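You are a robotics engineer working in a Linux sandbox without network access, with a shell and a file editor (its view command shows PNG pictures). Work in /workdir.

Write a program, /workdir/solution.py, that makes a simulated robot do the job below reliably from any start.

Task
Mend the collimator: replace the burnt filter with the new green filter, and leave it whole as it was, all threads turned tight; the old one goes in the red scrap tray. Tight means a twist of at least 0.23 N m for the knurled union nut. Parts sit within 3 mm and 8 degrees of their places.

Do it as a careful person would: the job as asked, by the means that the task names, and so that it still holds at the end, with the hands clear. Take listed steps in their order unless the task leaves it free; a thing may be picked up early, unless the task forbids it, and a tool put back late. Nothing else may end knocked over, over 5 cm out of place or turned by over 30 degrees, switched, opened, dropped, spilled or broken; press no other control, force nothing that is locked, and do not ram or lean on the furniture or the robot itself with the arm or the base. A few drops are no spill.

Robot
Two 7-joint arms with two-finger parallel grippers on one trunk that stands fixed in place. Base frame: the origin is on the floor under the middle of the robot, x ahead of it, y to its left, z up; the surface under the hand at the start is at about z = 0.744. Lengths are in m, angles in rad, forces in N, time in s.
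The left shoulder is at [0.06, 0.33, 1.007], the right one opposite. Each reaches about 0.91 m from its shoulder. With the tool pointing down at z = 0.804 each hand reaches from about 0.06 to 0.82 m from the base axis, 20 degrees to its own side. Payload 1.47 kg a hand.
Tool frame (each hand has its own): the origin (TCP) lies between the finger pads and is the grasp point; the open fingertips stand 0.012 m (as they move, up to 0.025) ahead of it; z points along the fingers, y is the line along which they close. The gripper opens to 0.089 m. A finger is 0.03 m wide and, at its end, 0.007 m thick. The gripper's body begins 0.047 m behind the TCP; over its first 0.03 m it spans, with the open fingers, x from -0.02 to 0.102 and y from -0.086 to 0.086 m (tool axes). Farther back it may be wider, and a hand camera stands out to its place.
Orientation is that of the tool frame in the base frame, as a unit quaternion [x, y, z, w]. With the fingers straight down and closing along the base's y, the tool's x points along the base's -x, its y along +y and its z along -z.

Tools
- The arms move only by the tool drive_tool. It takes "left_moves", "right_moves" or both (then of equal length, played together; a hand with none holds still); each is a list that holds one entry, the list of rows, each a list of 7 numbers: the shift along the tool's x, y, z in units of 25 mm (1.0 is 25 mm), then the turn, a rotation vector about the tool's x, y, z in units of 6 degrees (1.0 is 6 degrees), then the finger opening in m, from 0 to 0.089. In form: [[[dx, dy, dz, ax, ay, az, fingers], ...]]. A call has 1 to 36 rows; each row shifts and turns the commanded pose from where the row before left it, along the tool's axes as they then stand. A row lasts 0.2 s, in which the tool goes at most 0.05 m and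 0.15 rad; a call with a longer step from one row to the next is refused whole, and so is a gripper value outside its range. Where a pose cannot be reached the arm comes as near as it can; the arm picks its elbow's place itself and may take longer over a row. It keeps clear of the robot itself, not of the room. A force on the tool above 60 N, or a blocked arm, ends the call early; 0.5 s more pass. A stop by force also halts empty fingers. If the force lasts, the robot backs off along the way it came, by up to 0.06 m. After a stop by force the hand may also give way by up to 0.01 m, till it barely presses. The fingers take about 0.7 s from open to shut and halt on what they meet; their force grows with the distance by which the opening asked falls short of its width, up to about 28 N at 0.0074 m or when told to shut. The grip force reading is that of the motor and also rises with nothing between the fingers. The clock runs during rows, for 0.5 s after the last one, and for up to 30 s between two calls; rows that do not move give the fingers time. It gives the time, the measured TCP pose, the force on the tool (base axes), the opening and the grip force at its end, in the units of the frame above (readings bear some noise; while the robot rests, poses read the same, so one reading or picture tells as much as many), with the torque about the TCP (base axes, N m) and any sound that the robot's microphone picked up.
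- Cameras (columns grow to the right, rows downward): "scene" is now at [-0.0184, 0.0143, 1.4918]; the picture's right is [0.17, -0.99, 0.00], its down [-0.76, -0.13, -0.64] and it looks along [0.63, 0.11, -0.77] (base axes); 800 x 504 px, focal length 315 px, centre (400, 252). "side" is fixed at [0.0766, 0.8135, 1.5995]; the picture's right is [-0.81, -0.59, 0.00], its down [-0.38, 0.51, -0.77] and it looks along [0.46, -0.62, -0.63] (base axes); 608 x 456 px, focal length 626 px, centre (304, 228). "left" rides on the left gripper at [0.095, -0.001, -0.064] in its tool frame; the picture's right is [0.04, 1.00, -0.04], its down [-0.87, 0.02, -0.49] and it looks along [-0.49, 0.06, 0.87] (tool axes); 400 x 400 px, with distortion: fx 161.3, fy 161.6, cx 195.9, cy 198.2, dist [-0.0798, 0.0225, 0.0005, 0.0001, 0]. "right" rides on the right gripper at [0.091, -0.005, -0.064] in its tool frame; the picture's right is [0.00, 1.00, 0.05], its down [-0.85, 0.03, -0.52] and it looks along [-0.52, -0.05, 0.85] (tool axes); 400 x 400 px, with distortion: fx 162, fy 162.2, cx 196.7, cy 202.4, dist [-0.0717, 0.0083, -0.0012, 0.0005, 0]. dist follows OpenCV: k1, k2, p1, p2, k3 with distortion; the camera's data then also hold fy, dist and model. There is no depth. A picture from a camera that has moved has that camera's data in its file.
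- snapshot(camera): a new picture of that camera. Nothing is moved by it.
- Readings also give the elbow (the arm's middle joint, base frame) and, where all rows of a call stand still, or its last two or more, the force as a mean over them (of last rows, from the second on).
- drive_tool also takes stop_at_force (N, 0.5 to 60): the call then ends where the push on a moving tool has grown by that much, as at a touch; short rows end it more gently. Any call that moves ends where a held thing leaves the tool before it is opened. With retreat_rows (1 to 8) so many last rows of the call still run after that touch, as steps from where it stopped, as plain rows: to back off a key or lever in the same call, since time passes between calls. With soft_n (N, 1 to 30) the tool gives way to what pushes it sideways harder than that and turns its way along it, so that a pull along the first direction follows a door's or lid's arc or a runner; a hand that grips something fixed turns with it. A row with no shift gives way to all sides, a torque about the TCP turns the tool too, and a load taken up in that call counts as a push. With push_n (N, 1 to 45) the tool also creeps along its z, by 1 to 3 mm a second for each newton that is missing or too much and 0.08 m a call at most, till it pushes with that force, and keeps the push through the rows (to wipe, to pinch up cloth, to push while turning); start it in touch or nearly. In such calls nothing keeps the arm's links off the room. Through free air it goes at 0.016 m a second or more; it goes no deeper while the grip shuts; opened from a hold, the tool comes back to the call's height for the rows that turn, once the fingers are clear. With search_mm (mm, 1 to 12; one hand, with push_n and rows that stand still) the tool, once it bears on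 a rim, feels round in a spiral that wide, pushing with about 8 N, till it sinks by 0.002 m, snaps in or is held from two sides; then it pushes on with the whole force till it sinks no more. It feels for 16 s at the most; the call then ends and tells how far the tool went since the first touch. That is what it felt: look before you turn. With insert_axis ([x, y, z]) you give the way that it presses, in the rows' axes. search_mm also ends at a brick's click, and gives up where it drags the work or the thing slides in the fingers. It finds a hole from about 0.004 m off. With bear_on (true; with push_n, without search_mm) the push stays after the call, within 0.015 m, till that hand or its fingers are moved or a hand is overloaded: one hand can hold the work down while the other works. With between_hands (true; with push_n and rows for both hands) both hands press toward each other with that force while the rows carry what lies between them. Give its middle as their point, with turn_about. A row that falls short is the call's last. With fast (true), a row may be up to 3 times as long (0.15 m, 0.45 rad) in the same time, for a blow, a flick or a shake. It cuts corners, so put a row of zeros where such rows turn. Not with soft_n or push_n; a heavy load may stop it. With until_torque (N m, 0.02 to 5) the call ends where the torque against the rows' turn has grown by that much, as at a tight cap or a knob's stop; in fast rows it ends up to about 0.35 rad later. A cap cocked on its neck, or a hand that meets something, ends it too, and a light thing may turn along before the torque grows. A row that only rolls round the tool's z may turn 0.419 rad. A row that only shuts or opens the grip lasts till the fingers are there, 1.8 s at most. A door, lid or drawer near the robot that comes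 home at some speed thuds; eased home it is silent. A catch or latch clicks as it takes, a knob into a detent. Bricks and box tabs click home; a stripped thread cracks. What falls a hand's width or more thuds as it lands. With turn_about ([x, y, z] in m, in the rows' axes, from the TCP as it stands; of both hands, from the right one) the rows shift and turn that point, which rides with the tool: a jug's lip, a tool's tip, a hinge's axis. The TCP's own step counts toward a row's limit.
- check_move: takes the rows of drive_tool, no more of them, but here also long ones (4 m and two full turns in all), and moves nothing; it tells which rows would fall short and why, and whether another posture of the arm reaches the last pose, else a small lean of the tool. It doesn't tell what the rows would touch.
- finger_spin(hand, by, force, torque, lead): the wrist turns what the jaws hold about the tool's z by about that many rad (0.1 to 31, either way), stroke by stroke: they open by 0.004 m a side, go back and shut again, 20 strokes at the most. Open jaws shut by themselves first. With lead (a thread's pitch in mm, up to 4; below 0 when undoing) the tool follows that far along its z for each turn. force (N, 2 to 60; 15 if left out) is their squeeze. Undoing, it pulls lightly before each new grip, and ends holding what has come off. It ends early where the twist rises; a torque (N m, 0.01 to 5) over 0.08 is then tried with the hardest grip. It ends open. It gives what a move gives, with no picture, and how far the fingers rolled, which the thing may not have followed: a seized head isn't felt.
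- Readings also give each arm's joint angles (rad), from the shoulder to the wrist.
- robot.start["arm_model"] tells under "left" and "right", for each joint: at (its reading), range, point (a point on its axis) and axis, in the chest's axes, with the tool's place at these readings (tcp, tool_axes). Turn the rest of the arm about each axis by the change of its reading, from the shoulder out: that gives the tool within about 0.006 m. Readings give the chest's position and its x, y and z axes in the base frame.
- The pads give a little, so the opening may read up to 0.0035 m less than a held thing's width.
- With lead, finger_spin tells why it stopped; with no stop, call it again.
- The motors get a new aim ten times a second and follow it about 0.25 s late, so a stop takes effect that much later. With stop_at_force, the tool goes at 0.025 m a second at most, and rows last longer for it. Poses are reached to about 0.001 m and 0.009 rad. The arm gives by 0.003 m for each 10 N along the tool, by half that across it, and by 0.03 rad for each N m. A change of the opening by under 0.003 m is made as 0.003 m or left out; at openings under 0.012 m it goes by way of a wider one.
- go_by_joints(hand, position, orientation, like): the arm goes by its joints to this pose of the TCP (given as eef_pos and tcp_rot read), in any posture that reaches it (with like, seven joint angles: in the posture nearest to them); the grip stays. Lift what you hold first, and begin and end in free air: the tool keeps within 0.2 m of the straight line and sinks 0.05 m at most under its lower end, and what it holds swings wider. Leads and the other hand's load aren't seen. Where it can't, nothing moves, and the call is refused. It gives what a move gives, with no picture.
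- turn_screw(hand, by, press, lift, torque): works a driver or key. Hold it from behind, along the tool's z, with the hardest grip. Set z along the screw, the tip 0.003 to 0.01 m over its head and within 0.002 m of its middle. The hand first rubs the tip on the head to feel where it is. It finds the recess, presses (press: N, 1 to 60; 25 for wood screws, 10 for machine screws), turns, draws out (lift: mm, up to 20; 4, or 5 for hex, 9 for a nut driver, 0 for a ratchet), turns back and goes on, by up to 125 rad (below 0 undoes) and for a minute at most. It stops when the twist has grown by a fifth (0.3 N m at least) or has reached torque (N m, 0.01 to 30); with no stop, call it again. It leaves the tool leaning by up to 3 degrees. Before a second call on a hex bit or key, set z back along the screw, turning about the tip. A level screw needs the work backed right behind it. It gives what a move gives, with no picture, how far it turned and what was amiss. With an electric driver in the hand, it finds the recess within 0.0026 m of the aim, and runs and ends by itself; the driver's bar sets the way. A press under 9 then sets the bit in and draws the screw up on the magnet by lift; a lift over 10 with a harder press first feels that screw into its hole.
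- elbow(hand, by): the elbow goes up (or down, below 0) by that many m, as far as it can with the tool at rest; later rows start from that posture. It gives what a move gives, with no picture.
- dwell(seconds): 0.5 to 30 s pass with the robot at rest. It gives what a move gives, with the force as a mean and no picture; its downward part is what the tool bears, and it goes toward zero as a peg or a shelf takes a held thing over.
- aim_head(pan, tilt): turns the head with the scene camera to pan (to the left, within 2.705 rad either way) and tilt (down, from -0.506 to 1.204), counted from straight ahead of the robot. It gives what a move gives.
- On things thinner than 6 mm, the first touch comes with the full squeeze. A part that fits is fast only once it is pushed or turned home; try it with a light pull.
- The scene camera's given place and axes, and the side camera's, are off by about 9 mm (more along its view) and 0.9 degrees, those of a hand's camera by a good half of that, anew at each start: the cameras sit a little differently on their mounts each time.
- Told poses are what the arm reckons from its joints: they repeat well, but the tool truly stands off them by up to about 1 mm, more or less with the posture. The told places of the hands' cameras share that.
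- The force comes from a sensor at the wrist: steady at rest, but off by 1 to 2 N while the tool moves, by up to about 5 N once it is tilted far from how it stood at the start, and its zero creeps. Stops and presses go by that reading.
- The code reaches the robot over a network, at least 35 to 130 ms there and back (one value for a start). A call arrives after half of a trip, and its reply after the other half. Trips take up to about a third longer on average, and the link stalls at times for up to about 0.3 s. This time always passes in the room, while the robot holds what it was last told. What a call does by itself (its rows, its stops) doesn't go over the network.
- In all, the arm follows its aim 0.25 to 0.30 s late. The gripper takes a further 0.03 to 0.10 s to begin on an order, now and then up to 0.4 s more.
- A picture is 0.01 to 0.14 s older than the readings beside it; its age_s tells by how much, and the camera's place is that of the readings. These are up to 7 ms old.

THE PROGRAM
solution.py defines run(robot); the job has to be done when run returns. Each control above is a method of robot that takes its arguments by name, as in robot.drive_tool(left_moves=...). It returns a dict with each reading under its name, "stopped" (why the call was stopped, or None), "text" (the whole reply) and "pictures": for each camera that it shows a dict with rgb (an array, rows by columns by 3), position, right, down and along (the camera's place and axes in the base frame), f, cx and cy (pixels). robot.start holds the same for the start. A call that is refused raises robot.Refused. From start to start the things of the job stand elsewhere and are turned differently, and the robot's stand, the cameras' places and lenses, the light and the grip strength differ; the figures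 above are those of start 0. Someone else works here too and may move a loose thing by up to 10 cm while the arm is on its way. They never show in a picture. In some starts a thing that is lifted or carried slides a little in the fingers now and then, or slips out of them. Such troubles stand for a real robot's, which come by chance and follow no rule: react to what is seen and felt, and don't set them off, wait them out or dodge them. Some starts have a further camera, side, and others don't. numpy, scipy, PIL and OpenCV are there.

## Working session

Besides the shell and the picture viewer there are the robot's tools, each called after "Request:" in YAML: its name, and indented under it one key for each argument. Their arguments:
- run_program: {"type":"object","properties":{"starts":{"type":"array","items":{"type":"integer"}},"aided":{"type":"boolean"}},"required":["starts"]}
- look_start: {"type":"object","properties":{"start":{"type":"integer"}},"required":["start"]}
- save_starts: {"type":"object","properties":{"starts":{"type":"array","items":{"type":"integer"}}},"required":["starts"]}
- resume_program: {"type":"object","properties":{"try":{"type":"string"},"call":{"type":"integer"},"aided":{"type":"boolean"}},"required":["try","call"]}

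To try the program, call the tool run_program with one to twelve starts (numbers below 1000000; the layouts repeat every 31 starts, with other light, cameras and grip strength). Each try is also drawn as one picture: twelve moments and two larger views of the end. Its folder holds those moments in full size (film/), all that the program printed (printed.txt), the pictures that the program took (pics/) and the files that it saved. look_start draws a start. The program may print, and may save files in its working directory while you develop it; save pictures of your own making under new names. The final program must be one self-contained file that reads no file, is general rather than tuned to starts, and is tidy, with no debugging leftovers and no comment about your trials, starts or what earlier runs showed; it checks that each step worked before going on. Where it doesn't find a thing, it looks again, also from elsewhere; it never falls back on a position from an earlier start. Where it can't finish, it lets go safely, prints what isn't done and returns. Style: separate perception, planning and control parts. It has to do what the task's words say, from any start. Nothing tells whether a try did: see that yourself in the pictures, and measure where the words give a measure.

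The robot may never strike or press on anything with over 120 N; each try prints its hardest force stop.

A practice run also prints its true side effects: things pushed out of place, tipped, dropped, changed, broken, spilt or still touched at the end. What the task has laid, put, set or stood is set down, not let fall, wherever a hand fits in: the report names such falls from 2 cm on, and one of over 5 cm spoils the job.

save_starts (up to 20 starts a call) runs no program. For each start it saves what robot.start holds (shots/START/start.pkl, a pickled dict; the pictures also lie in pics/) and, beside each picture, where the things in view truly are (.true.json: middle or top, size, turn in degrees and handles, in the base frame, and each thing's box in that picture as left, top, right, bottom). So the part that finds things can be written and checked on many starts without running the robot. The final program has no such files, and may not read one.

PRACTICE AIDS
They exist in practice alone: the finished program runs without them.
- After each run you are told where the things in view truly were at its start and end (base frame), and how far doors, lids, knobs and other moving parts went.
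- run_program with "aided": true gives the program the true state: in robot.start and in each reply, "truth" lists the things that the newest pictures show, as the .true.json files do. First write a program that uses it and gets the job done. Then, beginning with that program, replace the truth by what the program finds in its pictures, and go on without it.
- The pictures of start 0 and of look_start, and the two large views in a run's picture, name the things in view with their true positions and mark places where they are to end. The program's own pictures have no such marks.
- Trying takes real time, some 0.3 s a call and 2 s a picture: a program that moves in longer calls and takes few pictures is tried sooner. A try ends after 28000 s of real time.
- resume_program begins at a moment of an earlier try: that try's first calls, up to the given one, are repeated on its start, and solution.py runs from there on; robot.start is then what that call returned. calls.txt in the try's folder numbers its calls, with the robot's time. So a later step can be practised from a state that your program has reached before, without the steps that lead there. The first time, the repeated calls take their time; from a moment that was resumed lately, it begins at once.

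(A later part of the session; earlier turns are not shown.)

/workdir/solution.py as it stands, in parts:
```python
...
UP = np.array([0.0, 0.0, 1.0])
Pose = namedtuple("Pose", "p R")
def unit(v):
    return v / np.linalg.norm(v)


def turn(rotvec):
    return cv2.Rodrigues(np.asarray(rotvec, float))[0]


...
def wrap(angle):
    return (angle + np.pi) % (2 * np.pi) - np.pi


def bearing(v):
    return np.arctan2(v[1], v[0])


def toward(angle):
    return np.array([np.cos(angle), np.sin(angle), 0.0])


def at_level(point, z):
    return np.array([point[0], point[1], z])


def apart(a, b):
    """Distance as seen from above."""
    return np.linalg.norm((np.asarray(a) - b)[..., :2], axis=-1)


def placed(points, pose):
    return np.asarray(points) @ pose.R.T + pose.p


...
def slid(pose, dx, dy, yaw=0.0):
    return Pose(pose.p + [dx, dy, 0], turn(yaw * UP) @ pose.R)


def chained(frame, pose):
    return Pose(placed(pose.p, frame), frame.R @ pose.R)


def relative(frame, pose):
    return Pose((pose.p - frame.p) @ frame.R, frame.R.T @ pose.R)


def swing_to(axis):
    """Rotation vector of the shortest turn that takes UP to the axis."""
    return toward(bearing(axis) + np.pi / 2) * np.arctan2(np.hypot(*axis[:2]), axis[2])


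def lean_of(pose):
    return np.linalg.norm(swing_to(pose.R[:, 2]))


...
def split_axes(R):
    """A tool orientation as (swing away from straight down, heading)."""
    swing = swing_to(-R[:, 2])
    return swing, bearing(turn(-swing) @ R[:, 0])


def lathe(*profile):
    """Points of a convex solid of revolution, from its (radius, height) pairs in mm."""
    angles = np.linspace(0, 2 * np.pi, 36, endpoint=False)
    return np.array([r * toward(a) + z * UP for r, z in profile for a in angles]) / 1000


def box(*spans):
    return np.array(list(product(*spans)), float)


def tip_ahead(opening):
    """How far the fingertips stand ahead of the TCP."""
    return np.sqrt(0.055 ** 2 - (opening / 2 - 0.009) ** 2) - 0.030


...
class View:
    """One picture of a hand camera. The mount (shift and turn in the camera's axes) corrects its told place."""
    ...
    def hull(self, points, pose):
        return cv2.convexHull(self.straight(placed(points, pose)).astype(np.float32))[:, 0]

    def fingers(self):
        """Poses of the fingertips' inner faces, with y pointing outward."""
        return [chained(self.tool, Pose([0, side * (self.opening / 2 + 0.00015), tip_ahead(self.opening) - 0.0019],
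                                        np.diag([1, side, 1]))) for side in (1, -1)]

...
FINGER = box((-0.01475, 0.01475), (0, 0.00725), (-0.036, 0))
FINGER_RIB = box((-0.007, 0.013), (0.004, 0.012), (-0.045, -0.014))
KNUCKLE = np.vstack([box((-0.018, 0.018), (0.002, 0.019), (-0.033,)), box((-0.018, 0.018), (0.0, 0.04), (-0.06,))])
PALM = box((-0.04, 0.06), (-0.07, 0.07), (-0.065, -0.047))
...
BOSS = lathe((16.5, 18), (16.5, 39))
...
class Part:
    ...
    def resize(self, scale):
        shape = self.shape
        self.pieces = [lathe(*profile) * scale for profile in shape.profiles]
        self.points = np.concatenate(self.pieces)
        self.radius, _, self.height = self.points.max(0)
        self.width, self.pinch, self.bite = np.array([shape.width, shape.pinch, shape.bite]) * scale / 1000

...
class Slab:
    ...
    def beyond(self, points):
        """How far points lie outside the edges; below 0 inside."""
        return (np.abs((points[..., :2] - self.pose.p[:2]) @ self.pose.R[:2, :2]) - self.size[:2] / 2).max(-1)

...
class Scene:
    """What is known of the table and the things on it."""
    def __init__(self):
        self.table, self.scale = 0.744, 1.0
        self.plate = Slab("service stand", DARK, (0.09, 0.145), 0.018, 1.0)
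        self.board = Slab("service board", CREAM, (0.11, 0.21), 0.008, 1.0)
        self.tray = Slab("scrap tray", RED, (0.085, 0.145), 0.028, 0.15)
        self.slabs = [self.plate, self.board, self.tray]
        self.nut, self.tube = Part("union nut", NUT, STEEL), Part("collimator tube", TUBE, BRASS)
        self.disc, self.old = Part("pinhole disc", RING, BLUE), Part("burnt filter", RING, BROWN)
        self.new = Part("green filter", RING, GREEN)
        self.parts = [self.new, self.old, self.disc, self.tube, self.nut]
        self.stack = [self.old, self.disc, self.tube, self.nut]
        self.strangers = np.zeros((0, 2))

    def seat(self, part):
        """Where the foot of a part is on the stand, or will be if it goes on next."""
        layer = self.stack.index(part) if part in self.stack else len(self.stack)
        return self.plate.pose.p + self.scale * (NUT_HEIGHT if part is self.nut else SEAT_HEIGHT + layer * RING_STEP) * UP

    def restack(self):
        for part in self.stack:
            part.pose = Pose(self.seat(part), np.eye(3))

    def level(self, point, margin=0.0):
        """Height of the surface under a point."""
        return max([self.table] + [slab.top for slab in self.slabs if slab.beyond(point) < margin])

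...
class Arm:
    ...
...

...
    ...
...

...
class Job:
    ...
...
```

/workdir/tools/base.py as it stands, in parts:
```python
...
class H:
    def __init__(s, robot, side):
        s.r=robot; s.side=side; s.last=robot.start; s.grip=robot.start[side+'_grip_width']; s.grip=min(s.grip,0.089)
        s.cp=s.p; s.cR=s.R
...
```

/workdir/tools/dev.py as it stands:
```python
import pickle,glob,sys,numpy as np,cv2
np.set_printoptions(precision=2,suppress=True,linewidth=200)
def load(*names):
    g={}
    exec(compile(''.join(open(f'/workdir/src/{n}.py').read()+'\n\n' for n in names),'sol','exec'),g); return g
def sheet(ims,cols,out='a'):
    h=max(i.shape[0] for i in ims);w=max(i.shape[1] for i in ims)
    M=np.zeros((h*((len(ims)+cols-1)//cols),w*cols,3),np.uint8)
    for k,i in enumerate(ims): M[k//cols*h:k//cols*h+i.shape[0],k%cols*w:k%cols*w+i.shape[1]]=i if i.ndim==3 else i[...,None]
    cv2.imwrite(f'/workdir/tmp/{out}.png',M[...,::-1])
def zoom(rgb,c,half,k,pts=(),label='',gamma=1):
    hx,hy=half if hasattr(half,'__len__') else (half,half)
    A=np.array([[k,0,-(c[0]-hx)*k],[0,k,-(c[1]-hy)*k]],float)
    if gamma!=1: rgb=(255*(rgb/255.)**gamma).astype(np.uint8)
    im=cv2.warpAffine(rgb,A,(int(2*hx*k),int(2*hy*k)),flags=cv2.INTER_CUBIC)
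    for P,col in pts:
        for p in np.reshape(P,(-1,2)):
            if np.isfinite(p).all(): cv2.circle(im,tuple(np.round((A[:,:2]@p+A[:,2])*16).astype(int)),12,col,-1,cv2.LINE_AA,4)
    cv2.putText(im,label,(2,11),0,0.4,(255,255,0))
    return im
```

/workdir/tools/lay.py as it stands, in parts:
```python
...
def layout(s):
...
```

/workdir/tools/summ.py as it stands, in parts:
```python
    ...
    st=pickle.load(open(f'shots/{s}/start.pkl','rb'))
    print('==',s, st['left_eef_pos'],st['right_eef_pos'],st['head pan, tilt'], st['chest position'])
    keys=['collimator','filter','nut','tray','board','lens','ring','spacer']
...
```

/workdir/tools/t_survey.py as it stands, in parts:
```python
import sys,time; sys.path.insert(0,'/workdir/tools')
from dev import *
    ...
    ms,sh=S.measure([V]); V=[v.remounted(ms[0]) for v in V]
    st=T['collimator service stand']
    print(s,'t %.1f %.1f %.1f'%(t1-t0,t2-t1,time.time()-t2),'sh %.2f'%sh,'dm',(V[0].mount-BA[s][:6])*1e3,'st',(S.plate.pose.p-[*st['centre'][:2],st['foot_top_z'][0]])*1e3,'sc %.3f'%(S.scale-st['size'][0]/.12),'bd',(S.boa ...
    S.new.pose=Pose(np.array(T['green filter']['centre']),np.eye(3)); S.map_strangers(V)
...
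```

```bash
        known = [placed(part.points[::3], part.pose) for part in scene.parts if part.pose and part not in spare]
        known += [placed(rim * slab.size, slab.pose) for slab in (scene.plate, scene.tray) if slab.pose]
        if scene.plate.pose and scene.plate not in spare:
            known.append(placed(BOSS[::3] * scene.scale, scene.plate.pose))
        unknown = [np.insert(scene.strangers, 2, scene.table + z, 1) for z in (0.03, 0.07, 0.11)]
        return np.vstack(known + [np.zeros((0, 3))]), np.vstack(unknown)

    def rate(self, arm, pose, opening, obstacles, lift=HOVER + 0.02):
        """A pose with its cost: infinite if it can't be taken or left upward, higher the nearer it comes to things."""
        camera_end = placed([0.115, 0, -0.047], pose)
        roll = wrap(split_axes(pose.R)[1] - arm.outward(pose.p))
        if not (reaches(arm, pose) and reaches(arm, raised(pose, lift))) or abs(roll) > MAX_ROLL \
                or camera_end[2] < self.scene.level(camera_end, 0.05) + 0.006:
            return NO_CHOICE
        known, unknown = (clearance(pose, opening, points) for points in obstacles)
        if known < 0.002:
            return NO_CHOICE
        return Choice(100 * max(0, 0.016 - known) + 30 * max(0, 0.012 - unknown) + 0.03 * roll ** 2, pose)

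    def grasp(self, part, pose, heading, tilt):
        """Tool pose that pinches a part, with the fingertips clear of what it rests on."""
        R = tool_axes(heading, tilt)
        tip = placed(part.pinch * UP, pose) + part.bite * R[:, 2]
        half = (part.width + JAW_ROOM) / 2 + 0.007
        corners = placed(box((-0.015, 0.015), (-half, half), (0,)), Pose(tip, R))
        floor = max(self.scene.level(corner, 0.002) for corner in corners)
        if lean_of(pose) < 0.01:
            floor = max(floor, pose.p[2] + SPIGOT * self.scene.scale)
        lack = max(0, floor + 0.0015 - corners[:, 2].min())
        aside = np.clip(lack / 0.005, 0, 1) * np.clip(0.018 * np.sin(tilt), -0.009, 0.009) * R[:, 0]
        return Pose(tip + aside + max(0, lack - aside[2]) * UP - tip_ahead(part.width) * R[:, 2], R)

    def grasps(self, arm, part):
        """The best grasp for each angle that the part's axis can have in the jaws."""
        scene = self.scene
        obstacles = self.obstacles(scene.stack + [scene.plate] if part in scene.stack else [part])

        def rated(heading, tilt):
            return self.rate(arm, self.grasp(part, part.pose, heading, tilt), part.width + JAW_ROOM, obstacles)

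        if part.upright:
            found = [cheapest(rated(arm.outward(part.middle) + roll, tilt) for roll in ROLLS) for tilt in TILTS]
        else:
            found = [rated(bearing(part.pose.R[:, 2]) + way, tilt)
                     for way in (0, np.pi) for tilt in np.arange(-0.45, 1.1, 0.15)]
        return [choice for choice in found if choice.pose]

    def spots(self, part, goal):
        """Places on a goal (the stand, the board or the tray) for a part, with their costs."""
        scene = self.scene
        if goal is scene.plate:
            return [(0, scene.seat(part))]
        inset = 0.042 if goal is scene.tray else part.radius + 0.01
        shares = (-1, 0, 1) if goal is scene.tray else np.linspace(-1, 1, 5)
        spots = placed(box(shares, shares, (0,)) * (goal.size / 2 - inset), goal.pose)
        spots[:, 2] = goal.top
        if goal is scene.tray:
            return [(20 * apart(spot, goal.pose.p), spot) for spot in spots]
        costs = 2 * apart(spots, scene.plate.pose.p)
        for other in scene.parts:
            if other is not part:
                room = apart(spots[:, None], placed(other.points[::3], other.pose)).min(1) - part.radius
                costs += np.where(room < 0.015, np.inf, 4 * np.exp(-room / 0.025))
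        return sorted(zip(costs, spots), key=lambda entry: entry[0])

    def placing(self, arm, part, held, goal, spots=None):
        """Best tool pose to set down a part that has the pose held in the tool, as near to upright as it can be."""
        scene = self.scene
        angle = np.arctan2(held.R[0, 2], -held.R[2, 2])
        if goal is scene.tray:
            tilts = [(tilt, 0.2 * abs(tilt - angle)) for tilt in TILTS + (0.7,)]
        elif goal is scene.plate or -0.1 < angle < 0.6:
            tilts = [(angle, 0)]
        else:
            tilts = [(tilt, 5 * abs(tilt - angle)) for tilt in np.clip(angle, -0.55, 1.1) * np.array([1, 0.8, 0.5, 0])]
        obstacles = self.obstacles([part] + (scene.stack + [goal] if goal is scene.plate else []))
        lift = scene.tube.height + HOVER if part is scene.nut and goal is scene.plate else HOVER + 0.02
        best = NO_CHOICE
        for (cost, spot), (tilt, misfit), roll in product(spots or self.spots(part, goal), tilts, ROLLS):
            if cost + misfit < best.cost:
                pose = self.setting(part, held, tool_axes(arm.outward(spot) + roll, tilt), spot)
                rating = self.rate(arm, pose, part.width + JAW_ROOM, obstacles, lift).cost
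                best = cheapest([best, Choice(cost + misfit + rating, pose)])
        return best

    @staticmethod
    def setting(part, held, R, spot):
        """Tool pose with the axes R at which the held part, or else a fingertip, just rests on a spot."""
        tips = box((-0.015, 0.015), (0,), (tip_ahead(part.width),))
        lowest = (np.vstack([placed(part.points, held), tips]) @ R[2]).min()
        standing = R[2] @ held.R[:, 2] > 0.95
        return Pose(spot - at_level(R @ placed((0 if standing else part.height / 2) * UP, held), lowest), R)

    def transfer(self, part, goal, busy):
        """The best way to take a part to its goal. One that has to be righted or handed over goes to the board."""
        scene, options = self.scene, []
        direct = goal is scene.tray or part.upright
        for stop in ([goal] if direct else []) + [scene.board]:
            for arm in self.arms:
                for cost, grasp in self.grasps(arm, part):
                    held = relative(grasp, part.pose)
                    cost += 1.5 * abs(grasp.R[2, 0]) + 0.6 * (arm is not busy)
                    if cost < cheapest(options).cost:
                        spots = None if stop is goal else self.relay_spots(part, goal)
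                        options.append(Transfer(cost + self.placing(arm, part, held, stop, spots).cost, arm, grasp, stop))
            if np.isfinite(cheapest(options).cost):
                return cheapest(options)
        return None

    def relay_spots(self, part, goal):
        spots = [(cost + 10 * apart(spot, goal.pose.p), spot) for cost, spot in self.spots(part, self.scene.board)]
        return sorted(spots, key=lambda entry: entry[0])

    def span(self, arm, tilt):
        """How far to either side of outward the tool can roll with the nut."""
        nut = self.scene.nut
        pose = Pose(self.scene.seat(nut) + 0.012 * UP, np.eye(3))
        return max([0] + [roll for roll in np.linspace(0.5, MAX_ROLL, 22)
                          if reaches(arm, self.grasp(nut, pose, arm.outward(pose.p) + roll, tilt))])

    def strokes(self):
        """The arm and tilt that turn the nut in the longest strokes and can lift it off and park it."""
        scene, nut, options = self.scene, self.scene.nut, []
        for arm, tilt in product(self.arms, TILTS):
            grasp = self.grasp(nut, nut.pose, arm.outward(nut.middle), tilt)
            span = self.span(arm, tilt)
            if span and reaches(arm, raised(grasp, scene.tube.height + HOVER)):
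                parking = self.placing(arm, nut, relative(grasp, nut.pose), scene.board).cost
                options.append(Strokes(3 * tilt + 2 / span + parking, arm, tilt, span))
        return cheapest(options, None)

    def viewpoints(self, arm, point, count):
        """Poses from which the camera sees a point from near by and from directions far apart."""
        obstacles, options = self.obstacles(), []
        for roll, tilt in product(ROLLS[2:-2], (0.0, 0.3, 0.6)):
            R = tool_axes(arm.outward(point) + roll, tilt)
            pose = within_reach(arm, Pose(point + 0.08 * UP - 0.03 * tilt * R[:, 0], R))
            if apart(pose.p, point) < 0.06:
                options.append(self.rate(arm, pose, 0.07, obstacles, lift=0))
        options, chosen = [option for option in options if option.pose], []

        def sight(pose):
            return unit(placed([0.093, 0, -0.064], pose) - point)

        while options and len(chosen) < count:
            chosen.append(min(options, key=lambda option: option.cost - 3 * min(
                [np.linalg.norm(sight(option.pose) - sight(pose)) for pose in chosen] or [sight(option.pose)[2]])).pose)
        return chosen

    def way(self, arm, goal, opening, load=None, held=None):
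        """Corners of a way to a pose: up just far enough, across, and down."""
        known, unknown = self.obstacles([load])
        path = between(arm, arm.aim, goal, 0.02, 0.3)

        def clear(pose):
            if load:
                points = placed(placed(load.points[::3], held), pose)
                under = known[apart(known[:, None], points).min(1) < 0.02]
                if points[:, 2].min() < under[:, 2].max(initial=0) + 0.012:
                    return False
            return clearance(pose, opening, known) > 0.012 and clearance(pose, opening, unknown) > 0

        level = max(arm.aim.p[2], goal.p[2])
        while not all(clear(Pose(at_level(pose.p, level), pose.R)) for pose in path):
            level += 0.01
        return [Pose(at_level(pose.p, level), pose.R) for pose in (arm.aim, goal) if level > pose.p[2] + 0.003] + [goal]
E
cat > src/ctl.py <<'E'
# ======================================================================================================================
# Control: one arm
# ======================================================================================================================

WIDE_OPEN = 0.089


class Mishap(Exception):
    """A step went wrong and may be tried again."""


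class Unfinished(Exception):
    """The job can't be completed."""


class Arm:
    """Moves one arm, and keeps its commanded pose, its readings and what it holds."""

    def __init__(self, robot, side):
        self.robot, self.side, self.reply = robot, side, robot.start
        model = robot.start["arm_model"][side]
        self.shoulder = np.array(robot.start["chest position"]) + model["point"][0]
        self.sense = np.sign(self.shoulder[1])
        self.aim, self.opening = self.pose, WIDE_OPEN
        self.mount = np.zeros(6)
        self.load = self.held = None

    def reading(self, name):
        return np.array(self.reply[f"{self.side}_{name}"], float)

    @property
    def pose(self):
        return Pose(self.reading("eef_pos"), Rotation.from_quat(self.reading("tcp_rot")).as_matrix())

    @property
    def roll(self):
        return self.sense * self.reading("joint angles")[6]

    @property
    def wrench(self):
        """Force and torque in the tool's axes."""
        return np.array([self.reading("wrist_force"), self.reading("wrist_torque")]) @ self.pose.R

    def outward(self, point):
        return bearing(point - self.shoulder)

    def look(self):
        picture = dict(self.robot.snapshot(camera=self.side)["pictures"][self.side])
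        return View(picture, self.pose, float(self.reading("grip_width")), self.mount)

    def drive(self, poses, **options):
        """Plays the poses as rows; gives why it was stopped, if it was."""
        for first in range(0, len(poses), 36):
            path = [self.aim] + poses[first:first + 36]
            steps = [relative(before, after) for before, after in zip(path, path[1:])]
            rows = np.array([[*step.p / 0.025, *np.degrees(rotvec_of(step.R)) / 6, self.opening] for step in steps])
            self.reply = self.robot.drive_tool(**{f"{self.side}_moves": [rows.tolist()]}, **options)
            self.aim = path[-1]
            if self.load:
                self.load.pose = chained(self.pose, self.held)
            if self.reply["stopped"] or "push_n" in options:
                self.aim = Pose(self.pose.p, path[-1].R) if "stop_at_force" in options else self.pose
                return self.reply["stopped"]
        return None

    def go(self, *corners):
        """Moves through free air by way of the corners, gently if something is held."""
        for _ in range(3):
            poses, start = [], self.aim
            for corner in corners:
                leg = between(self, start, corner, *((0.025, 0.14) if self.load else (0.045, 0.3)))
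                poses += [within_reach(self, pose) for pose in leg + leg[-1:]]
                start = corner
            stopped = self.drive(poses[:-2] + [corners[-1]], fast=not self.load)
            self.check_load()
            if stopped:
                raise Mishap(f"the {self.side} arm was stopped: {stopped}")
            miss = relative(self.aim, self.pose)
            if np.linalg.norm(miss.p) < 0.004 and np.linalg.norm(rotvec_of(miss.R)) < 0.03:
                self.aim = chained(self.aim, Pose(0.3 * miss.p, turn(0.3 * rotvec_of(miss.R))))
                return
            self.aim, corners = self.pose, corners[-1:]
        raise Mishap(f"the {self.side} arm doesn't get to its pose")

    def feel(self, goal, force, step=0.005):
        """Moves straight to a pose or till it is resisted; tells whether it was."""
        stopped = self.drive(between(self, self.aim, goal, step, 0.05), stop_at_force=force)
        self.check_load()
        return bool(stopped)

    def touch_down(self, goal, force):
        """Lowers the tool till it bears on something, at or a little below the goal; gives its height over the goal."""
        before = np.inf
        for _ in range(4):
            met = self.feel(raised(goal, -0.005), force, step=0.001)
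            high = self.pose.p[2] - goal.p[2]
            if not met or high < 0.0007 or before - high < 0.0005:
                break
            before = high
        return high

    def jaws(self, opening):
        self.opening = opening
        self.drive([self.aim])

    def holds(self, part):
        return -0.0045 < self.reading("grip_width") - part.width < 0.003

    def grip(self, part):
        self.jaws(0.0)
        if not self.holds(part):
            self.drive([self.aim] * 2)
        if not self.holds(part):
            raise Mishap(f"the jaws missed the {part.name}")

    def take(self, part):
        self.load, self.held = part, relative(self.pose, part.pose)

    def release(self, room=JAW_ROOM):
        self.load = None
        self.jaws(min(WIDE_OPEN, float(self.reading("grip_width")) + room))

    def check_load(self):
        if self.load and not self.holds(self.load):
            part, self.load = self.load, None
            raise Mishap(f"the {part.name} slipped out")
E
cat > src/job.py <<'E'
# ======================================================================================================================
# Control: turning the nut
# ======================================================================================================================

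LEAD = 0.0015 / (2 * np.pi)
THREAD_LENGTH = 0.00525
TIGHT = 0.40


class Turner:
    """Turns the nut on the stand in strokes, giving way to the forces that the thread puts on the hand."""

    def __init__(self, planner, arm, tilt):
        self.planner, self.scene, self.arm, self.tilt = planner, planner.scene, arm, tilt
        self.nut = self.scene.nut
        self.span = planner.span(arm, tilt)
        self.offset = self.nut.pose.p - self.scene.seat(self.nut)
        self.unloaded = arm.wrench

    @property
    def roll(self):
        return wrap(split_axes(self.arm.aim.R)[1] - self.arm.outward(self.scene.seat(self.nut)))

    @property
    def wrench(self):
        """Force and torque of the nut on the hand, in base axes."""
        return (self.arm.wrench - self.unloaded) @ self.arm.pose.R.T

    def pose(self, roll, rise=0.0):
        seat = self.scene.seat(self.nut)
        nut_pose = Pose(seat + self.offset + rise * UP, np.eye(3))
        return self.planner.grasp(self.nut, nut_pose, self.arm.outward(seat) + roll, self.tilt)

    def take_hold(self, roll):
        """Lets go, rolls to where a stroke begins, sees that the stand is still there, and grips the nut."""
        arm, scene = self.arm, self.scene
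        if not arm.opening:
            arm.release(0.014)
        count = 1 + int(abs(roll - self.roll) / (0.25 if self.tilt else 0.4))
        if arm.drive([self.pose(angle) for angle in np.linspace(self.roll, roll, count + 1)[1:]], fast=True):
            raise Mishap("the hand met something while going round the nut")
        before = scene.plate.pose
        if not scene.track(scene.plate, arm.look()) or apart(scene.plate.pose.p, before.p) > 0.005:
            raise Mishap("the stand has moved")
        if apart(scene.plate.pose.p, before.p) > 0.001:
            arm.drive([self.pose(roll)])
        else:
            scene.plate.pose = before
        self.unloaded = arm.wrench
        arm.grip(self.nut)
        self.give_way(0)

    def give_way(self, press):
        self.offset += np.clip((self.wrench[0] - press * UP) * [1e-4, 1e-4, 2e-4], -0.001, 0.001)

    def stroke(self, end, limit, press):
        """Turns the nut till the tool's roll is at the end; tells whether the twist reached the limit before."""
        way = np.sign(end - self.roll)
        for stop in np.linspace(self.roll, end, 2 + int(abs(end - self.roll) / 1.8))[1:]:
            start = self.roll
            angles = np.linspace(start, stop, 2 + int(abs(stop - start) / 0.13))[1:]
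            stopped = self.arm.drive([self.pose(angle, LEAD * (angle - start)) for angle in angles],
                                     until_torque=max(0.08, limit + way * self.wrench[1, 2]))
            self.offset[2] += LEAD * (self.roll - start)
            self.give_way(press)
            if stopped:
                return True
        return False

    def lifts_off(self):
        """Tries the nut with a light pull."""
        start, height = self.arm.aim, self.arm.pose.p[2]
        if not self.arm.feel(raised(start, 0.007), 5, step=0.0012) and self.arm.pose.p[2] > height + 0.0045:
            self.offset[2] += 0.007
            return True
        self.arm.drive([start])
        return False

    def undo(self):
        """Unscrews the nut, and ends holding it just above the thread."""
        turned = 0.0
        for _ in range(int(8 * np.pi / self.span) + 2):
            self.take_hold(-self.span)
            if self.stroke(self.span, 0.75, -2.5):
                self.stroke(max(self.roll - 0.3, -self.span - 0.1), 0.3, 0)
            turned += self.roll + self.span
            if self.lifts_off():
                self.nut.pose = Pose(self.scene.seat(self.nut) + self.offset[2] * UP, np.eye(3))
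                return
        raise Unfinished("the union nut doesn't come off")

    def do_up(self):
        """Runs the nut down till it resists, then tightens it in small steps; gives how far it went down."""
        height = self.offset[2]
        for _ in range(int(8 * np.pi / self.span) + 4):
            if self.arm.opening or self.roll < 0.3 - self.span:
                self.take_hold(self.span)
            if self.stroke(-self.span, 0.15, 1.5) and self.tighten():
                self.arm.release()
                return height - self.offset[2]
        raise Mishap("the union nut doesn't come tight")

    def tighten(self):
        """Turns on in small steps while the nut resists; tells whether it bore the twist that counts as tight."""
        for _ in range(24):
            twist = self.wrench[1, 2]
            if twist > TIGHT:
                return True
            if self.roll < 0.1 - self.span:
                self.take_hold(self.span / 2)
            self.give_way(0)
            self.arm.drive([self.pose(self.roll - (0.12 if twist < 0.2 else 0.06))] * 2)
        return False


# ======================================================================================================================
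# Control: the job
# ======================================================================================================================

ATTEMPTS = 8
SURVEY_SPOTS = ((0.545, 0.14), (0.545, -0.02), (0.47, 0.26), (0.42, 0.05), (0.6, 0.3))


class Job:
    def __init__(self, robot):
        self.robot = robot
        self.arms = [Arm(robot, "right"), Arm(robot, "left")]
        self.arm = None
        self.scene = Scene()
        self.planner = Planner(self.scene, self.arms)
        self.to_do = ["find the collimator and its parts", "open the collimator", "put the burnt filter in the tray",
                      "fit the green filter", "put the other parts back", "tighten the union nut"]

    # ---- getting about

    def use(self, arm):
        """Gives the work area to one arm, or to none."""
        if self.arm not in (arm, None):
            self.rest(self.arm)
        self.arm = arm

    def rest(self, arm):
        arm.opening = WIDE_OPEN
        above = within_reach(arm, Pose(at_level(arm.aim.p, max(arm.aim.p[2], 1.05)), arm.aim.R))
        arm.go(above, Pose(np.array([0.36, 1.2 * arm.shoulder[1], 1.1]), tool_axes(-arm.sense)))

    def travel(self, goal, opening=None):
        arm = self.arm
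        arm.opening = opening or arm.opening
        arm.go(*self.planner.way(arm, goal, max(arm.opening, arm.reading("grip_width")), arm.load, arm.held))

    def overlook(self, point, height):
        """Takes a picture from about straight above a point."""
        heading = self.arm.outward(point)
        pose = Pose(at_level(point - 0.03 * toward(heading), self.scene.table + height), tool_axes(heading, 0.45))
        self.travel(within_reach(self.arm, pose), None if self.arm.load else WIDE_OPEN)
        return self.arm.look()

    def survey_view(self, spot):
        self.travel(Pose(np.array([spot[0], self.arm.sense * spot[1], 1.04]), tool_axes(0, 0.26)), WIDE_OPEN)
        return self.arm.look()

    def nearest_arm(self, point):
        return min(self.arms, key=lambda arm: apart(point, arm.shoulder) - 0.05 * (arm is self.arm))

    # ---- looking

    def survey(self):
        """Finds the slabs and the green filter, measures the collimator and sets the cameras' mounts right."""
        scene, views = self.scene, {}
        self.arm = self.arms[-1]
        for arm in self.arms:
            self.use(arm)
            seen = [self.survey_view(spot) for spot in SURVEY_SPOTS[:2]]
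            arm.mount = mount_from_fingers(seen)
            views[arm] = [view.remounted(arm.mount) for view in seen]
        further = list(SURVEY_SPOTS[2:])
        for slab in scene.slabs:
            while True:
                seen = sum(views.values(), [])
                for view in reversed(seen):
                    if not slab.pose:
                        scene.discover(slab, [other for other in seen if other is not view] + [view])
                if slab.pose:
                    break
                if not further:
                    raise Unfinished(f"the {slab.name} isn't to be seen")
                views[self.arm].append(self.survey_view(further.pop(0)))
        views[self.arm].append(self.overlook(scene.plate.pose.p, 0.175))
        for _ in range(2):
            for arm, change in zip(self.arms, scene.measure([views[arm] for arm in self.arms])[0]):
                arm.mount = arm.mount + change
                views[arm] = [view.remounted(change) for view in views[arm]]
        scene.new.pose = Pose(scene.board.pose.p, np.eye(3))
        scene.map_strangers(sum(views.values(), []))
        self.search(scene.new)
        scene.map_strangers(sum(views.values(), []))

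    def keep_sight(self, slab, view):
        """Updates a slab's place, looking from higher up if need be; tells whether it is where it was."""
        before = slab.pose.p
        if self.scene.track(slab, view):
            return apart(slab.pose.p, before) < 0.006
        for shift in ((0, 0, 0), (-0.06, 0.08, 0), (-0.06, -0.08, 0)):
            if self.scene.track(slab, self.overlook(before + shift, 0.25)):
                return False
        raise Unfinished(f"the {slab.name} isn't to be seen")

    def search(self, part):
        """Finds a loose part and how it lies, looking first where it was and then farther around."""
        scene, tried = self.scene, []
        last = part.middle
        for shift, height in [((0, 0, 0), 0.16)] + [((x, y, 0), 0.28) for x, y in ((0, 0), (-0.15, 0.15), (-0.15, -0.15))]:
            self.use(self.nearest_arm(last + shift))
            view = self.overlook(last + shift, height)
            for slab in scene.slabs:
                scene.track(slab, view)
            spots = [spot for spot in scene.spots_like(part, view) if all(apart(spot, old) > 0.01 for old in tried)]
            for spot in spots[:3]:
                tried.append(spot)
                self.use(self.nearest_arm(spot))
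                views = []
                for pose in self.planner.viewpoints(self.arm, spot + part.height / 2 * UP, 3):
                    self.travel(pose, 0.07)
                    views.append(self.arm.look())
                if views and scene.inspect(part, views, spot):
                    return
        raise Unfinished(f"the {part.name} isn't to be found")

    def sight(self, part):
        """Takes a new look at a part that isn't held; tells whether it is where it was."""
        view = self.arm.look()
        if part in self.scene.stack:
            return self.keep_sight(self.scene.plate, view)
        if self.scene.follow(part, view):
            return True
        self.arm.go(within_reach(self.arm, raised(self.arm.aim, HOVER)))
        self.search(part)
        return False

    # ---- picking and placing

    def reach_round(self, part, grasp):
        """Brings the open jaws down around a part; gives up, with the hand clear, if the part has been moved."""
        arm, hold = self.arm, grasp.p - part.pose.p
        top = self.scene.tube if part in self.scene.stack and part is self.scene.nut else part
        above = max(HOVER, placed(top.points, top.pose)[:, 2].max() + 0.04 - grasp.p[2])
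        self.travel(raised(grasp, above), part.width + JAW_ROOM)
        if not self.sight(part):
            return False
        arm.go(Pose(part.pose.p + hold + (above - 0.008) * UP, grasp.R))
        if arm.feel(Pose(part.pose.p + hold, grasp.R), 6):
            raise Mishap(f"the fingers met something on the way to the {part.name}")
        view = arm.look()
        if not (self.scene.track(self.scene.plate, view) if part in self.scene.stack else self.scene.follow(part, view)) \
                or apart(part.pose.p + hold, arm.pose.p) > 0.006:
            raise Mishap(f"the {part.name} isn't between the fingers")
        if apart(part.pose.p + hold, arm.pose.p) > 0.001:
            arm.drive([Pose(arm.aim.p + at_level(part.pose.p + hold - arm.pose.p, 0), arm.aim.R)])
        return True

    def lift(self, part, height):
        """Lifts what the jaws hold straight up and sees how it sits in them."""
        arm, scene = self.arm, self.scene
        if part in scene.stack:
            scene.stack.remove(part)
        if part is not scene.nut:
            scene.follow(part, arm.look())
        arm.take(part)
        goal = raised(arm.aim, height)
        if arm.feel(goal, 8) and arm.feel(goal, 12):
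            raise Mishap(f"the {part.name} is caught")

    def bring_over(self, part, goal, spots):
        """Carries a held part over its goal; gives the tool's pose to set it down, or none if it sits askew."""
        arm, scene = self.arm, self.scene
        for _ in range(4):
            pose = self.planner.placing(arm, part, arm.held, goal, spots and spots()).pose
            if pose is None:
                return None
            above = scene.tube.height + HOVER if part is scene.nut and goal is scene.plate else HOVER
            self.travel(raised(pose, above))
            view, expected = arm.look(), part.pose.p
            if not self.keep_sight(goal, view):
                continue
            steady = scene.follow(part, view) and apart(part.pose.p, expected) < 0.002
            if goal is not scene.plate:
                return pose
            if not steady:
                return None
            arm.take(part)
            return self.planner.setting(part, arm.held, pose.R, scene.seat(part))
        return None

    def set_down(self, part, pose):
        arm = self.arm
        if not arm.feel(raised(pose, 0.01), 4, step=0.004):
            arm.touch_down(pose, 3)
        else:
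            arm.touch_down(pose, 3)
        arm.release()
        if lean_of(part.pose) < 0.2:
            part.pose = Pose(at_level(part.pose.p, self.scene.level(part.pose.p)), np.eye(3))
        arm.go(raised(arm.aim, HOVER))
        if not (part.upright and self.scene.follow(part, arm.look())):
            self.search(part)

    def insert(self, part, pose):
        """Sets a ring or the tube into its seat, feeling round for it if it lands on the rim."""
        arm, scene = self.arm, self.scene
        arm.feel(raised(pose, 0.008), 4, step=0.004)
        pose = Pose(pose.p + at_level(arm.aim.p - arm.pose.p, 0), pose.R)
        high = arm.touch_down(pose, 4)
        if 0.0012 < high < 0.005:
            arm.drive([arm.aim] * 5, push_n=5, search_mm=4)
            arm.check_load()
            high = arm.pose.p[2] - pose.p[2]
        if high > 0.0018:
            raise Mishap(f"the {part.name} doesn't go into its seat")
        arm.release()
        arm.go(raised(Pose(arm.aim.p, pose.R), HOVER))
        view = arm.look()
        scene.track(scene.plate, view)
        part.pose = Pose(scene.seat(part), np.eye(3))
        if not scene.follow(part, view) or apart(part.pose.p, scene.seat(part)) > 0.0025:
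            raise Mishap(f"the {part.name} doesn't sit in its seat")
        scene.stack.append(part)

    def screw_on(self, nut, pose):
        """Lowers the nut over the tube onto its thread and turns it tight."""
        arm, scene = self.arm, self.scene
        pose = raised(pose, THREAD_LENGTH * scene.scale)
        arm.go(Pose(at_level(pose.p, arm.aim.p[2] - 0.005), pose.R))
        arm.feel(raised(pose, 0.01), 4, step=0.004)
        turner = Turner(self.planner, arm, np.arcsin(pose.R[2, 0]) * (pose.R[2, 0] > 0.05))
        pose = Pose(pose.p + at_level(arm.aim.p - arm.pose.p, 0), pose.R)
        if arm.touch_down(pose, 3) > 0.002:
            raise Mishap("the union nut doesn't get down to its thread")
        arm.load = None
        scene.stack.append(nut)
        turner.offset += arm.aim.p - turner.pose(turner.roll).p
        turner.give_way(2.5)
        turner.do_up()
        arm.go(within_reach(arm, raised(arm.aim, 0.09)))

    def deliver(self, part, goal, final):
        """Takes the held part to a goal, or to the board to be gripped anew; tells whether it got there."""
        scene = self.scene
        def relay():
            return self.planner.relay_spots(part, final)

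        pose = self.bring_over(part, goal, None if goal is final else relay)
        if pose is None and goal is not scene.board:
            goal = scene.board
            pose = self.bring_over(part, goal, relay)
        if pose is None:
            raise Unfinished(f"there is no place within reach for the {part.name}")
        if goal is not scene.plate:
            self.set_down(part, pose)
            return goal is final and (goal is scene.board or goal.beyond(part.middle) < 0)
        (self.screw_on if part is scene.nut else self.insert)(part, pose)
        return True

    def move(self, part, goal):
        """Brings a part to the board, the tray or its seat on the stand, starting over after any mishap."""
        lost = False
        for _ in range(ATTEMPTS):
            try:
                stop = goal
                if lost:
                    self.back_off(part)
                    lost = False
                if not self.arm.load:
                    stop = self.pick(part, goal)
                if stop and self.deliver(part, stop, goal):
                    return
            except Mishap as mishap:
                print(f"Trying again: {mishap}.")
                lost = True
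        raise Unfinished(f"the {part.name} couldn't be brought to the {goal.name}")

    def pick(self, part, goal):
        """Picks a part up; gives where it is to go next, or none if it wasn't where it had been."""
        scene = self.scene
        if part is scene.nut and part in scene.stack:
            return self.unscrew() and goal
        transfer = self.planner.transfer(part, goal, self.arm)
        if transfer is None:
            raise Unfinished(f"the {part.name} is out of reach")
        self.use(transfer.arm)
        if not self.reach_round(part, transfer.grasp):
            return None
        self.arm.grip(part)
        self.lift(part, 0.02)
        return transfer.goal

    def unscrew(self):
        nut, strokes = self.scene.nut, self.planner.strokes()
        if strokes is None:
            raise Unfinished("the union nut is out of reach")
        self.use(strokes.arm)
        turner = Turner(self.planner, self.arm, strokes.tilt)
        if not self.reach_round(nut, turner.pose(0 if strokes.tilt else np.pi / 2 - strokes.span)):
            return None
        turner.take_hold(min(np.pi / 2 - strokes.span, strokes.span))
        turner.undo()
        height = self.scene.tube.pose.p[2] + self.scene.tube.height + 0.01 - nut.pose.p[2]
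        if not reaches(self.arm, raised(self.arm.aim, height)):
            self.arm.drive([turner.pose(roll) for roll in np.arange(turner.roll, 0, -0.13)])
        self.lift(nut, height)
        return True

    def back_off(self, part):
        """After a mishap: gets the hand clear, and finds the part again unless it is held or on the stand."""
        arm = self.arm
        if not arm.load and not arm.opening:
            arm.jaws(max(part.width, float(arm.reading("grip_width"))) + 0.012)
        level = self.scene.table + (0.18 if part is self.scene.nut else 0.12)
        arm.feel(within_reach(arm, raised(arm.aim, max(0.01, level - arm.aim.p[2]))), 15)
        if not arm.load and part not in self.scene.stack:
            self.search(part)

    # ---- the steps

    def mend(self):
        scene, parked = self.scene, []
        self.survey()
        self.to_do.pop(0)
        while scene.stack[-1] is not scene.old:
            parked.append(scene.stack[-1])
            self.move(parked[-1], scene.board)
            if parked[-1] is scene.tube:
                view = self.overlook(scene.plate.pose.p, 0.13)
                if self.keep_sight(scene.plate, view):
                    scene.sort_rings(view)
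        self.to_do.pop(0)
        self.move(scene.old, scene.tray)
        self.to_do.pop(0)
        self.move(scene.new, scene.plate)
        self.to_do.pop(0)
        for part in reversed(parked):
            self.move(part, scene.plate)
        self.to_do.clear()
        self.use(None)


def run(robot):
    job = Job(robot)
    try:
        job.mend()
    except (Mishap, Unfinished, robot.Refused) as trouble:
        print(f"Stopped: {trouble}. Not done: {'; '.join(job.to_do)}.")
E
cat > tools/hook.py <<'E'


# ---- dev hook
import pickle, time, traceback, sys
np.set_printoptions(precision=1, suppress=True, linewidth=220)
_LOG = open('log.txt', 'w'); _S = dict(n=0, pic=0, job=None, T={}, t0=time.time(), shares=[])
def _log(*a): print(*a, file=_LOG, flush=True)
def _who():
    return '<'.join(f.name for f in traceback.extract_stack()[::-1] if f.name[0] not in '_<' and f.name not in ('move', 'mend', 'run', 'deliver', 'pick', 'main'))[:44]
_drive0, _look0, _fit0, _run0, _init0 = Arm.drive, Arm.look, fit, run, Job.__init__
def _drive(self, poses, **o):
    r = _drive0(self, poses, **o); _S['n'] += (len(poses) + 35) // 36; m = self.pose; e = m.p - poses[-1].p
    _log('D%d t%.0f %s %s n%d' % (_S['n'], self.reply['clock'], self.side[0], _who(), len(poses)), 'p', m.p * 1e3, 'e', e * 1e3, 'er', np.round(rotvec_of(m.R @ poses[-1].R.T) * 1e3), 'roll %.2f tilt %.2f' % (self.roll, np.arcsin(m.R[2, 0])),
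         'F', self.reading('wrist_force'), 'Tz %.2f' % self.reading('wrist_torque')[2], 'w %.1f' % (self.reading('grip_width') * 1e3), (r or '')[:70], '|'.join(x for x in self.reply['text'].split('head pan, tilt')[-1].split('\n')[1:] if (r or '###')[:20] not in x and 'mean' not in x)[:110])
    return r
def _look(self):
    r = self.robot.snapshot(camera=self.side); pic = dict(r['pictures'][self.side]); _S['n'] += 1; _S['pic'] += 1
    T = {t['name']: t for t in r.get('truth') or [] if 'centre' in t}; _S['T'].update(T); sc = _S['job'].scene
    pickle.dump(dict(pic, rgb=cv2.imencode('.png', np.asarray(pic['rgb'], np.uint8))[1], tcp=self.pose.p, R=self.pose.R, w=float(self.reading('grip_width')), mount=self.mount, truth=T, who=_who(), side=self.side,
        state=dict(table=sc.table, scale=sc.scale, stack=[p.name for p in sc.stack], load=self.load and self.load.name, strangers=sc.strangers, things={t.name: (t.pose and tuple(t.pose), getattr(t, 'size', None)) for t in sc.parts + sc.slabs})), open('v%03d.pkl' % _S['pic'], 'wb'))
    _log('V%d call%d %s' % (_S['pic'], _S['n'], _who()))
    return View(pic, self.pose, float(self.reading('grip_width')), self.mount)
def fit(*a, **k):
    r = _fit0(*a, **k); _S['shares'].append(r[1]); return r
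def _err(t):
    T = [v for k, v in _S['T'].items() if t.name in k]
    if not T or not t.pose: return ''
    T = T[0]
    if isinstance(t, Slab): return 'err %s yaw %s' % ((t.pose.p - [*T['centre'][:2], T['foot_top_z'][0]]) * 1e3, T['yaw'])
    return 'err %s lean %.0f/%s' % ((t.middle - T['centre']) * 1e3, np.degrees(lean_of(t.pose)), T.get('tilt'))
def _see(name):
    f = getattr(Scene, name)
    def _w(self, t, *a, **k):
        _S['shares'] = []; p0 = t.pose and t.pose.p; r = f(self, t, *a, **k)
        _log('  S', name, t.name, r, 'share %.2f' % max(_S['shares'] + [0]), 'moved', None if p0 is None else (t.pose.p - p0) * 1e3, _err(t)); return r
    setattr(Scene, name, _w)
for _n in ('discover', 'track', 'follow', 'inspect'): _see(_n)
def _trace(cls, name):
    f = getattr(cls, name)
    def _w(self, *a, **k):
        _log('> %s %s' % (name, ' / '.join(x.name for x in a if hasattr(x, 'name'))))
        try: r = f(self, *a, **k)
        except Exception as e: _log('! %s: %r' % (name, e)); raise
        if isinstance(r, (float, np.floating)): _log('< %s %.2f' % (name, r * 1e3))
        if name == 'survey': _log('< survey scale %.3f' % self.scene.scale, [a.mount * 1e3 for a in self.arms], [_err(s) for s in self.scene.slabs])
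        return r
    setattr(cls, name, _w)
for _c, _ns in ((Job, 'survey move search back_off'), (Arm, 'touch_down'), (Turner, 'do_up undo')):
    for _n in _ns.split(): _trace(_c, _n)
def _init(self, robot): _init0(self, robot); _S['job'] = self
Arm.drive, Arm.look, Job.__init__ = _drive, _look, _init
def run(robot):
    try: _run0(robot)
    except Exception: _log(traceback.format_exc()); print(traceback.format_exc()[-400:])
    _log('END real %.0f' % (time.time() - _S['t0']))
E
cat > tools/build.sh <<'E'
#!/bin/bash
# build.sh [hook files...]
cd /workdir
python3 - "$@" <<'P'
import sys
s='\n\n\n'.join(open(f'src/{n}.py').read().strip('\n') for n in 'geo vis things plan ctl job'.split())+'\n'
for h in sys.argv[1:]: s+=open(f'tools/{h}.py').read()
compile(s,'solution.py','exec'); open('solution.py','w').write(s); print(len(s.splitlines()),'lines')
P
E
chmod +x tools/build.sh; tools/build.sh hook
```

```text
1434 lines
```

```bash
cd /workdir && wc -l src/* && cat > tools/mock.py <<'E'
"""toy robot for code/planner checks: mock.py layout[:event] ..."""
import sys,os,time; sys.path.insert(0,'/workdir/tools')
from dev import *
from lay import layout
G=load('geo','vis','things','plan'); globals().update({k:v for k,v in G.items() if k[0]!='_'})
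class Robot:
    class Refused(Exception): pass
    def __init__(s,n,event=''):
        s.start=pickle.load(open(f'/workdir/shots/{n}/start.pkl','rb')); T=layout(n); s.rng=np.random.default_rng(n+len(event)); s.event=event.split(',')
        s.W=W=Scene(); st=T['collimator service stand']; W.table=st['foot_top_z'][0]; W.scale=st['size'][0]/.12
        for sl,k in zip(W.slabs,('collimator service stand','service board','red scrap tray')):
            sl.pose=Pose(at_level(T[k]['centre'],W.table),turn(np.radians(T[k]['yaw'])*UP)); sl.size=np.array(T[k]['size'])
        W.plate.size=np.array([.12,.11,.018])*W.scale
        for p in W.parts: p.resize(W.scale)
        W.restack(); g=T['green filter']; c=np.array(g['centre']); d=(c-W.board.pose.p)@W.board.pose.R/W.board.size; k=np.argmax(abs(d[:2])); out=W.board.pose.R[:,k]*np.sign(d[k])
        a=np.radians(g['tilt']); R=turn(swing_to(np.cos(a)*UP+np.sin(a)*out)); W.new.pose=Pose(c-R[:,2]*W.new.height/2,R)
        if a<.05: s.settle(W.new)
        s.P={h:Pose(np.array(s.start[h+'_eef_pos']),Rotation.from_quat(s.start[h+'_tcp_rot']).as_matrix()) for h in('left','right')}
        s.cam={}
        for h in s.P:
            pc=s.start['pictures'][h]; s.cam[h]=relative(s.P[h],Pose(np.array(pc['position']),np.column_stack([pc[k] for k in('right','down','along')])))
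        s.sh={'left':np.array([.06,.33,1.007]),'right':np.array([.06,-.33,1.007])}
        s.rho={h:s.start[h+'_joint angles'][6]*np.sign(s.sh[h][1]) for h in s.P}
        s.w={h:.089 for h in s.P}; s.held={h:None for h in s.P}; s.thread=0.; s.clock=0; s.mount=s.rng.normal(size=6)*([.003]*3+[.004]*3); s.mingap=1; s.carry=0
    def settle(s,p):
        W=s.W; l=lean_of(p.pose); m=p.middle
        if l<.1 and apart(p.pose.p,W.plate.pose.p)<.003:
            if p not in W.stack: W.stack.append(p)
            p.pose=Pose(W.seat(p)+UP*(p is W.nut)*s.thread*.0015/6.283,np.eye(3)); return
        lim=.4 if p is W.tube else .75 if p is W.nut else 1.05
        ax=UP if l<lim else -UP if l>np.pi-lim and p is not W.tube else unit(toward(bearing(p.pose.R[:,2]))-UP*.178*(p is W.tube))
        R=turn(swing_to(ax)); q=m-ax*p.height/2; q[2]=W.level(m)-(p.points@R[2]).min(); p.pose=Pose(q,R)
    def drive_tool(s,left_moves=None,right_moves=None,fast=False,**o):
        h='left' if left_moves else 'right'; rows=np.array((left_moves or right_moves)[0]); W=s.W; stopped=None; tz=0
        for r in rows:
            d,a=np.linalg.norm(r[:3])*.025,np.radians(np.linalg.norm(r[3:6])*6); k=3 if fast else 1
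            if d>.05*k or a>.15*k or not 0<=r[6]<=.089 or len(rows)>36: raise s.Refused(f'row {r}')
        for r in rows:
            P=chained(s.P[h],Pose(r[:3]*.025,turn(np.radians(r[3:6]*6)))); s.clock+=.2; H=s.held[h]
            wr=(P.p-.247*P.R[:,2]-s.sh[h])@P.R
            if np.hypot(wr[2],np.hypot(*wr[:2])-.076)>.64: print('  MOCK out of reach',P.p)
            if H and r[6]>0: s.settle(H[0]); H=s.held[h]=None
            if H:
                p,rel=H; new=chained(P,rel)
                if p is W.nut and p in W.stack:
                    s.thread+=wrap(split_axes(P.R)[1]-split_axes(s.P[h].R)[1])
                    if s.thread>22.01: W.stack.remove(p); s.thread=22
                    elif 'stop_at_force' in o: stopped='force'; break
                    elif s.thread<0 and 'until_torque' in o: stopped='torque'
                elif new.p[2]<p.pose.p[2]-1e-5:
                    on=apart(new.p,W.plate.pose.p)<.004
                    lv=W.seat(p)[2]+.00525*(p is W.nut) if on else W.level(p.middle)
                    if placed(p.points,new)[:,2].min()<lv-.0005:
                        stopped='force'
                        if on and p is W.nut: W.stack.append(p)
                        break
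                elif p in W.stack and new.p[2]>W.seat(p)[2]+.003: W.stack.remove(p)
                moved=apart(new.p,p.pose.p); p.pose=new
                if moved>.005 and s.event[0]=='drop' and s.event[1] in p.name and apart(new.p,W.plate.pose.p)>.09:
                    s.event=['']; p.pose=Pose(new.p+[-.04,0,0],turn(swing_to(unit(s.rng.normal(size=3)*[1,1,.7])))); s.settle(p); s.held[h]=None; stopped='left the tool'; print('  MOCK drop',p.name,p.middle,p.pose.R[:,2])
            elif r[6]==0 and s.w[h]>0.001:
                for p in W.parts:
                    L=(placed(np.outer(np.linspace(.003,p.height,30),UP),p.pose)-P.p)@P.R
                    if ((abs(L[:,0])<.015)&(abs(L[:,1])<.006)&(L[:,2]<tip_ahead(p.width)-.001)&(L[:,2]>-.012)).any():
                        rel=relative(P,p.pose); s.held[h]=(p,Pose(rel.p*[1,0,1],rel.R))
            s.w[h]=s.held[h][0].width if s.held[h] else r[6]; s.P[h]=P
            s.rho[h]+=wrap(split_axes(P.R)[1]-bearing(P.p-s.sh[h])-s.rho[h])
            if abs(s.rho[h])>3.1: print('  MOCK roll limit',h,s.rho[h])
            if s.event[0]=='move':
                t=[t for t in W.parts+W.slabs if s.event[1] in t.name][0]
                if s.clock>float(s.event[2]) and t not in W.stack and .03<apart(t.pose.p,P.p)<.1:
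                    t.pose=slid(t.pose,-.09,.01,.2); W.restack(); s.event=['']; print('  MOCK move',t.name)
                    if t in W.parts: s.settle(t)
            if stopped: break
        s.clock+=.5; P=s.P[h]
        if s.held[h] and s.held[h][0] is W.nut and W.nut in W.stack: tz=max(0,.2-s.thread) if s.thread<0 else 0
        return {h+'_eef_pos':P.p,h+'_tcp_rot':Rotation.from_matrix(P.R).as_quat(),h+'_wrist_force':np.zeros(3),h+'_wrist_torque':tz*UP,h+'_grip_width':s.w[h],h+'_joint angles':[s.rho[h]*np.sign(s.sh[h][1])*.92]*7,'stopped':stopped,'text':'','clock':s.clock}
    def snapshot(s,camera):
        W=s.W; C=chained(s.P[camera],s.cam[camera]); pic=dict(s.start['pictures'][camera],position=C.p,right=C.R[:,0],down=C.R[:,1],along=C.R[:,2],dist=np.zeros(5))
        v=View(dict(pic),s.P[camera],s.w[camera],s.mount); im=np.full((1600,1600,3),(125,128,125),np.uint8)
        def draw(pts,pose,col): cv2.fillConvexPoly(im,np.round((v.hull(pts,pose)*4+1.5).clip(-3e4,3e4)).astype(np.int32),col)
        for sl,col in zip(W.slabs[::-1],((150,40,35),(195,182,155),(60,60,62))): draw(box((-.5,.5),(-.5,.5),(1,) if sl is W.board else (0,1))*sl.size,sl.pose,col)
        draw(BOSS*W.scale,W.plate.pose,(150,150,150)); col=dict(zip(W.parts,((40,105,45),(60,38,25),(50,65,135),(120,90,35),(95,95,95))))
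        F=[(pc,f) for f in v.fingers() for pc in (FINGER,FINGER_RIB,KNUCKLE)]
        for p in sorted([p for p in W.parts if p not in W.stack and p.pose.p[2]<W.table+.03],key=lambda p:-np.linalg.norm(p.middle-v.p))+W.stack+[p for p in W.parts if p not in W.stack and p.pose.p[2]>=W.table+.03]:
            for pc in p.pieces: draw(pc,p.pose,col[p])
            if p is W.nut and (v.p-placed(p.height*UP,p.pose))@p.pose.R[:,2]>0:
                draw(lathe((21.9,45.4))*W.scale,p.pose,(170,170,170)); draw(lathe((7,45.4))*W.scale,p.pose,(50,50,50))
                if p in W.stack: draw(lathe((6,76.5),(6,106.8),(2.7,119.7))*W.scale,W.plate.pose,col[W.tube])
        for pc,f in F: draw(pc,f,(22,22,22))
        draw(PALM,v.tool,(120,118,118))
        pic['rgb']=(cv2.GaussianBlur(cv2.resize(im,(400,400),interpolation=cv2.INTER_AREA),(0,0),.7)+s.rng.normal(size=(400,400,3))*2).clip(0,255).astype(np.uint8)
        return {'pictures':{camera:pic},'truth':[dict(name=p.name,centre=p.middle,tilt=round(np.degrees(lean_of(p.pose)))) for p in W.parts]+[dict(name=t.name,centre=t.pose.p,foot_top_z=[W.table],yaw=0) for t in W.slabs]}
for a in sys.argv[1:]:
    n,_,ev=a.partition(':'); os.system('rm -rf /workdir/tmp/mock; mkdir -p /workdir/tmp/mock'); os.chdir('/workdir/tmp/mock'); t0=time.time()
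    g={}; exec(compile(open('/workdir/solution.py').read(),'/workdir/solution.py','exec'),g); r=Robot(int(n),ev); g['run'](r); W=r.W
    log=open('log.txt').read().split('\n'); arms=''.join(l.split()[2]+l.split('tilt ')[1][:4].replace('-0.0','0').replace('0.00','0').replace('0.','.')+' ' for l in log if 'jaws<release' in l and 'take_hold' not in l)
    ok=W.stack==[W.new,W.disc,W.tube,W.nut] and r.thread<-.1 and W.tray.beyond(W.old.middle)<0
    print(a,'OK' if ok else 'FAIL','clock %.0f cpu %.0f'%(r.clock,time.time()-t0),arms,flush=True)
E
python3 tools/mock.py 1 2>&1 | tail -20
```

```text
  126 src/ctl.py
  104 src/geo.py
  452 src/job.py
  237 src/plan.py
  298 src/things.py
  152 src/vis.py
 1369 total
Stopped: the burnt filter isn't to be found. Not done: put the burnt filter in the tray; fit the green filter; put the other parts back; tighten the union nut.
1 FAIL clock 210 cpu 6 r0 r.34 l0 l.34 
```

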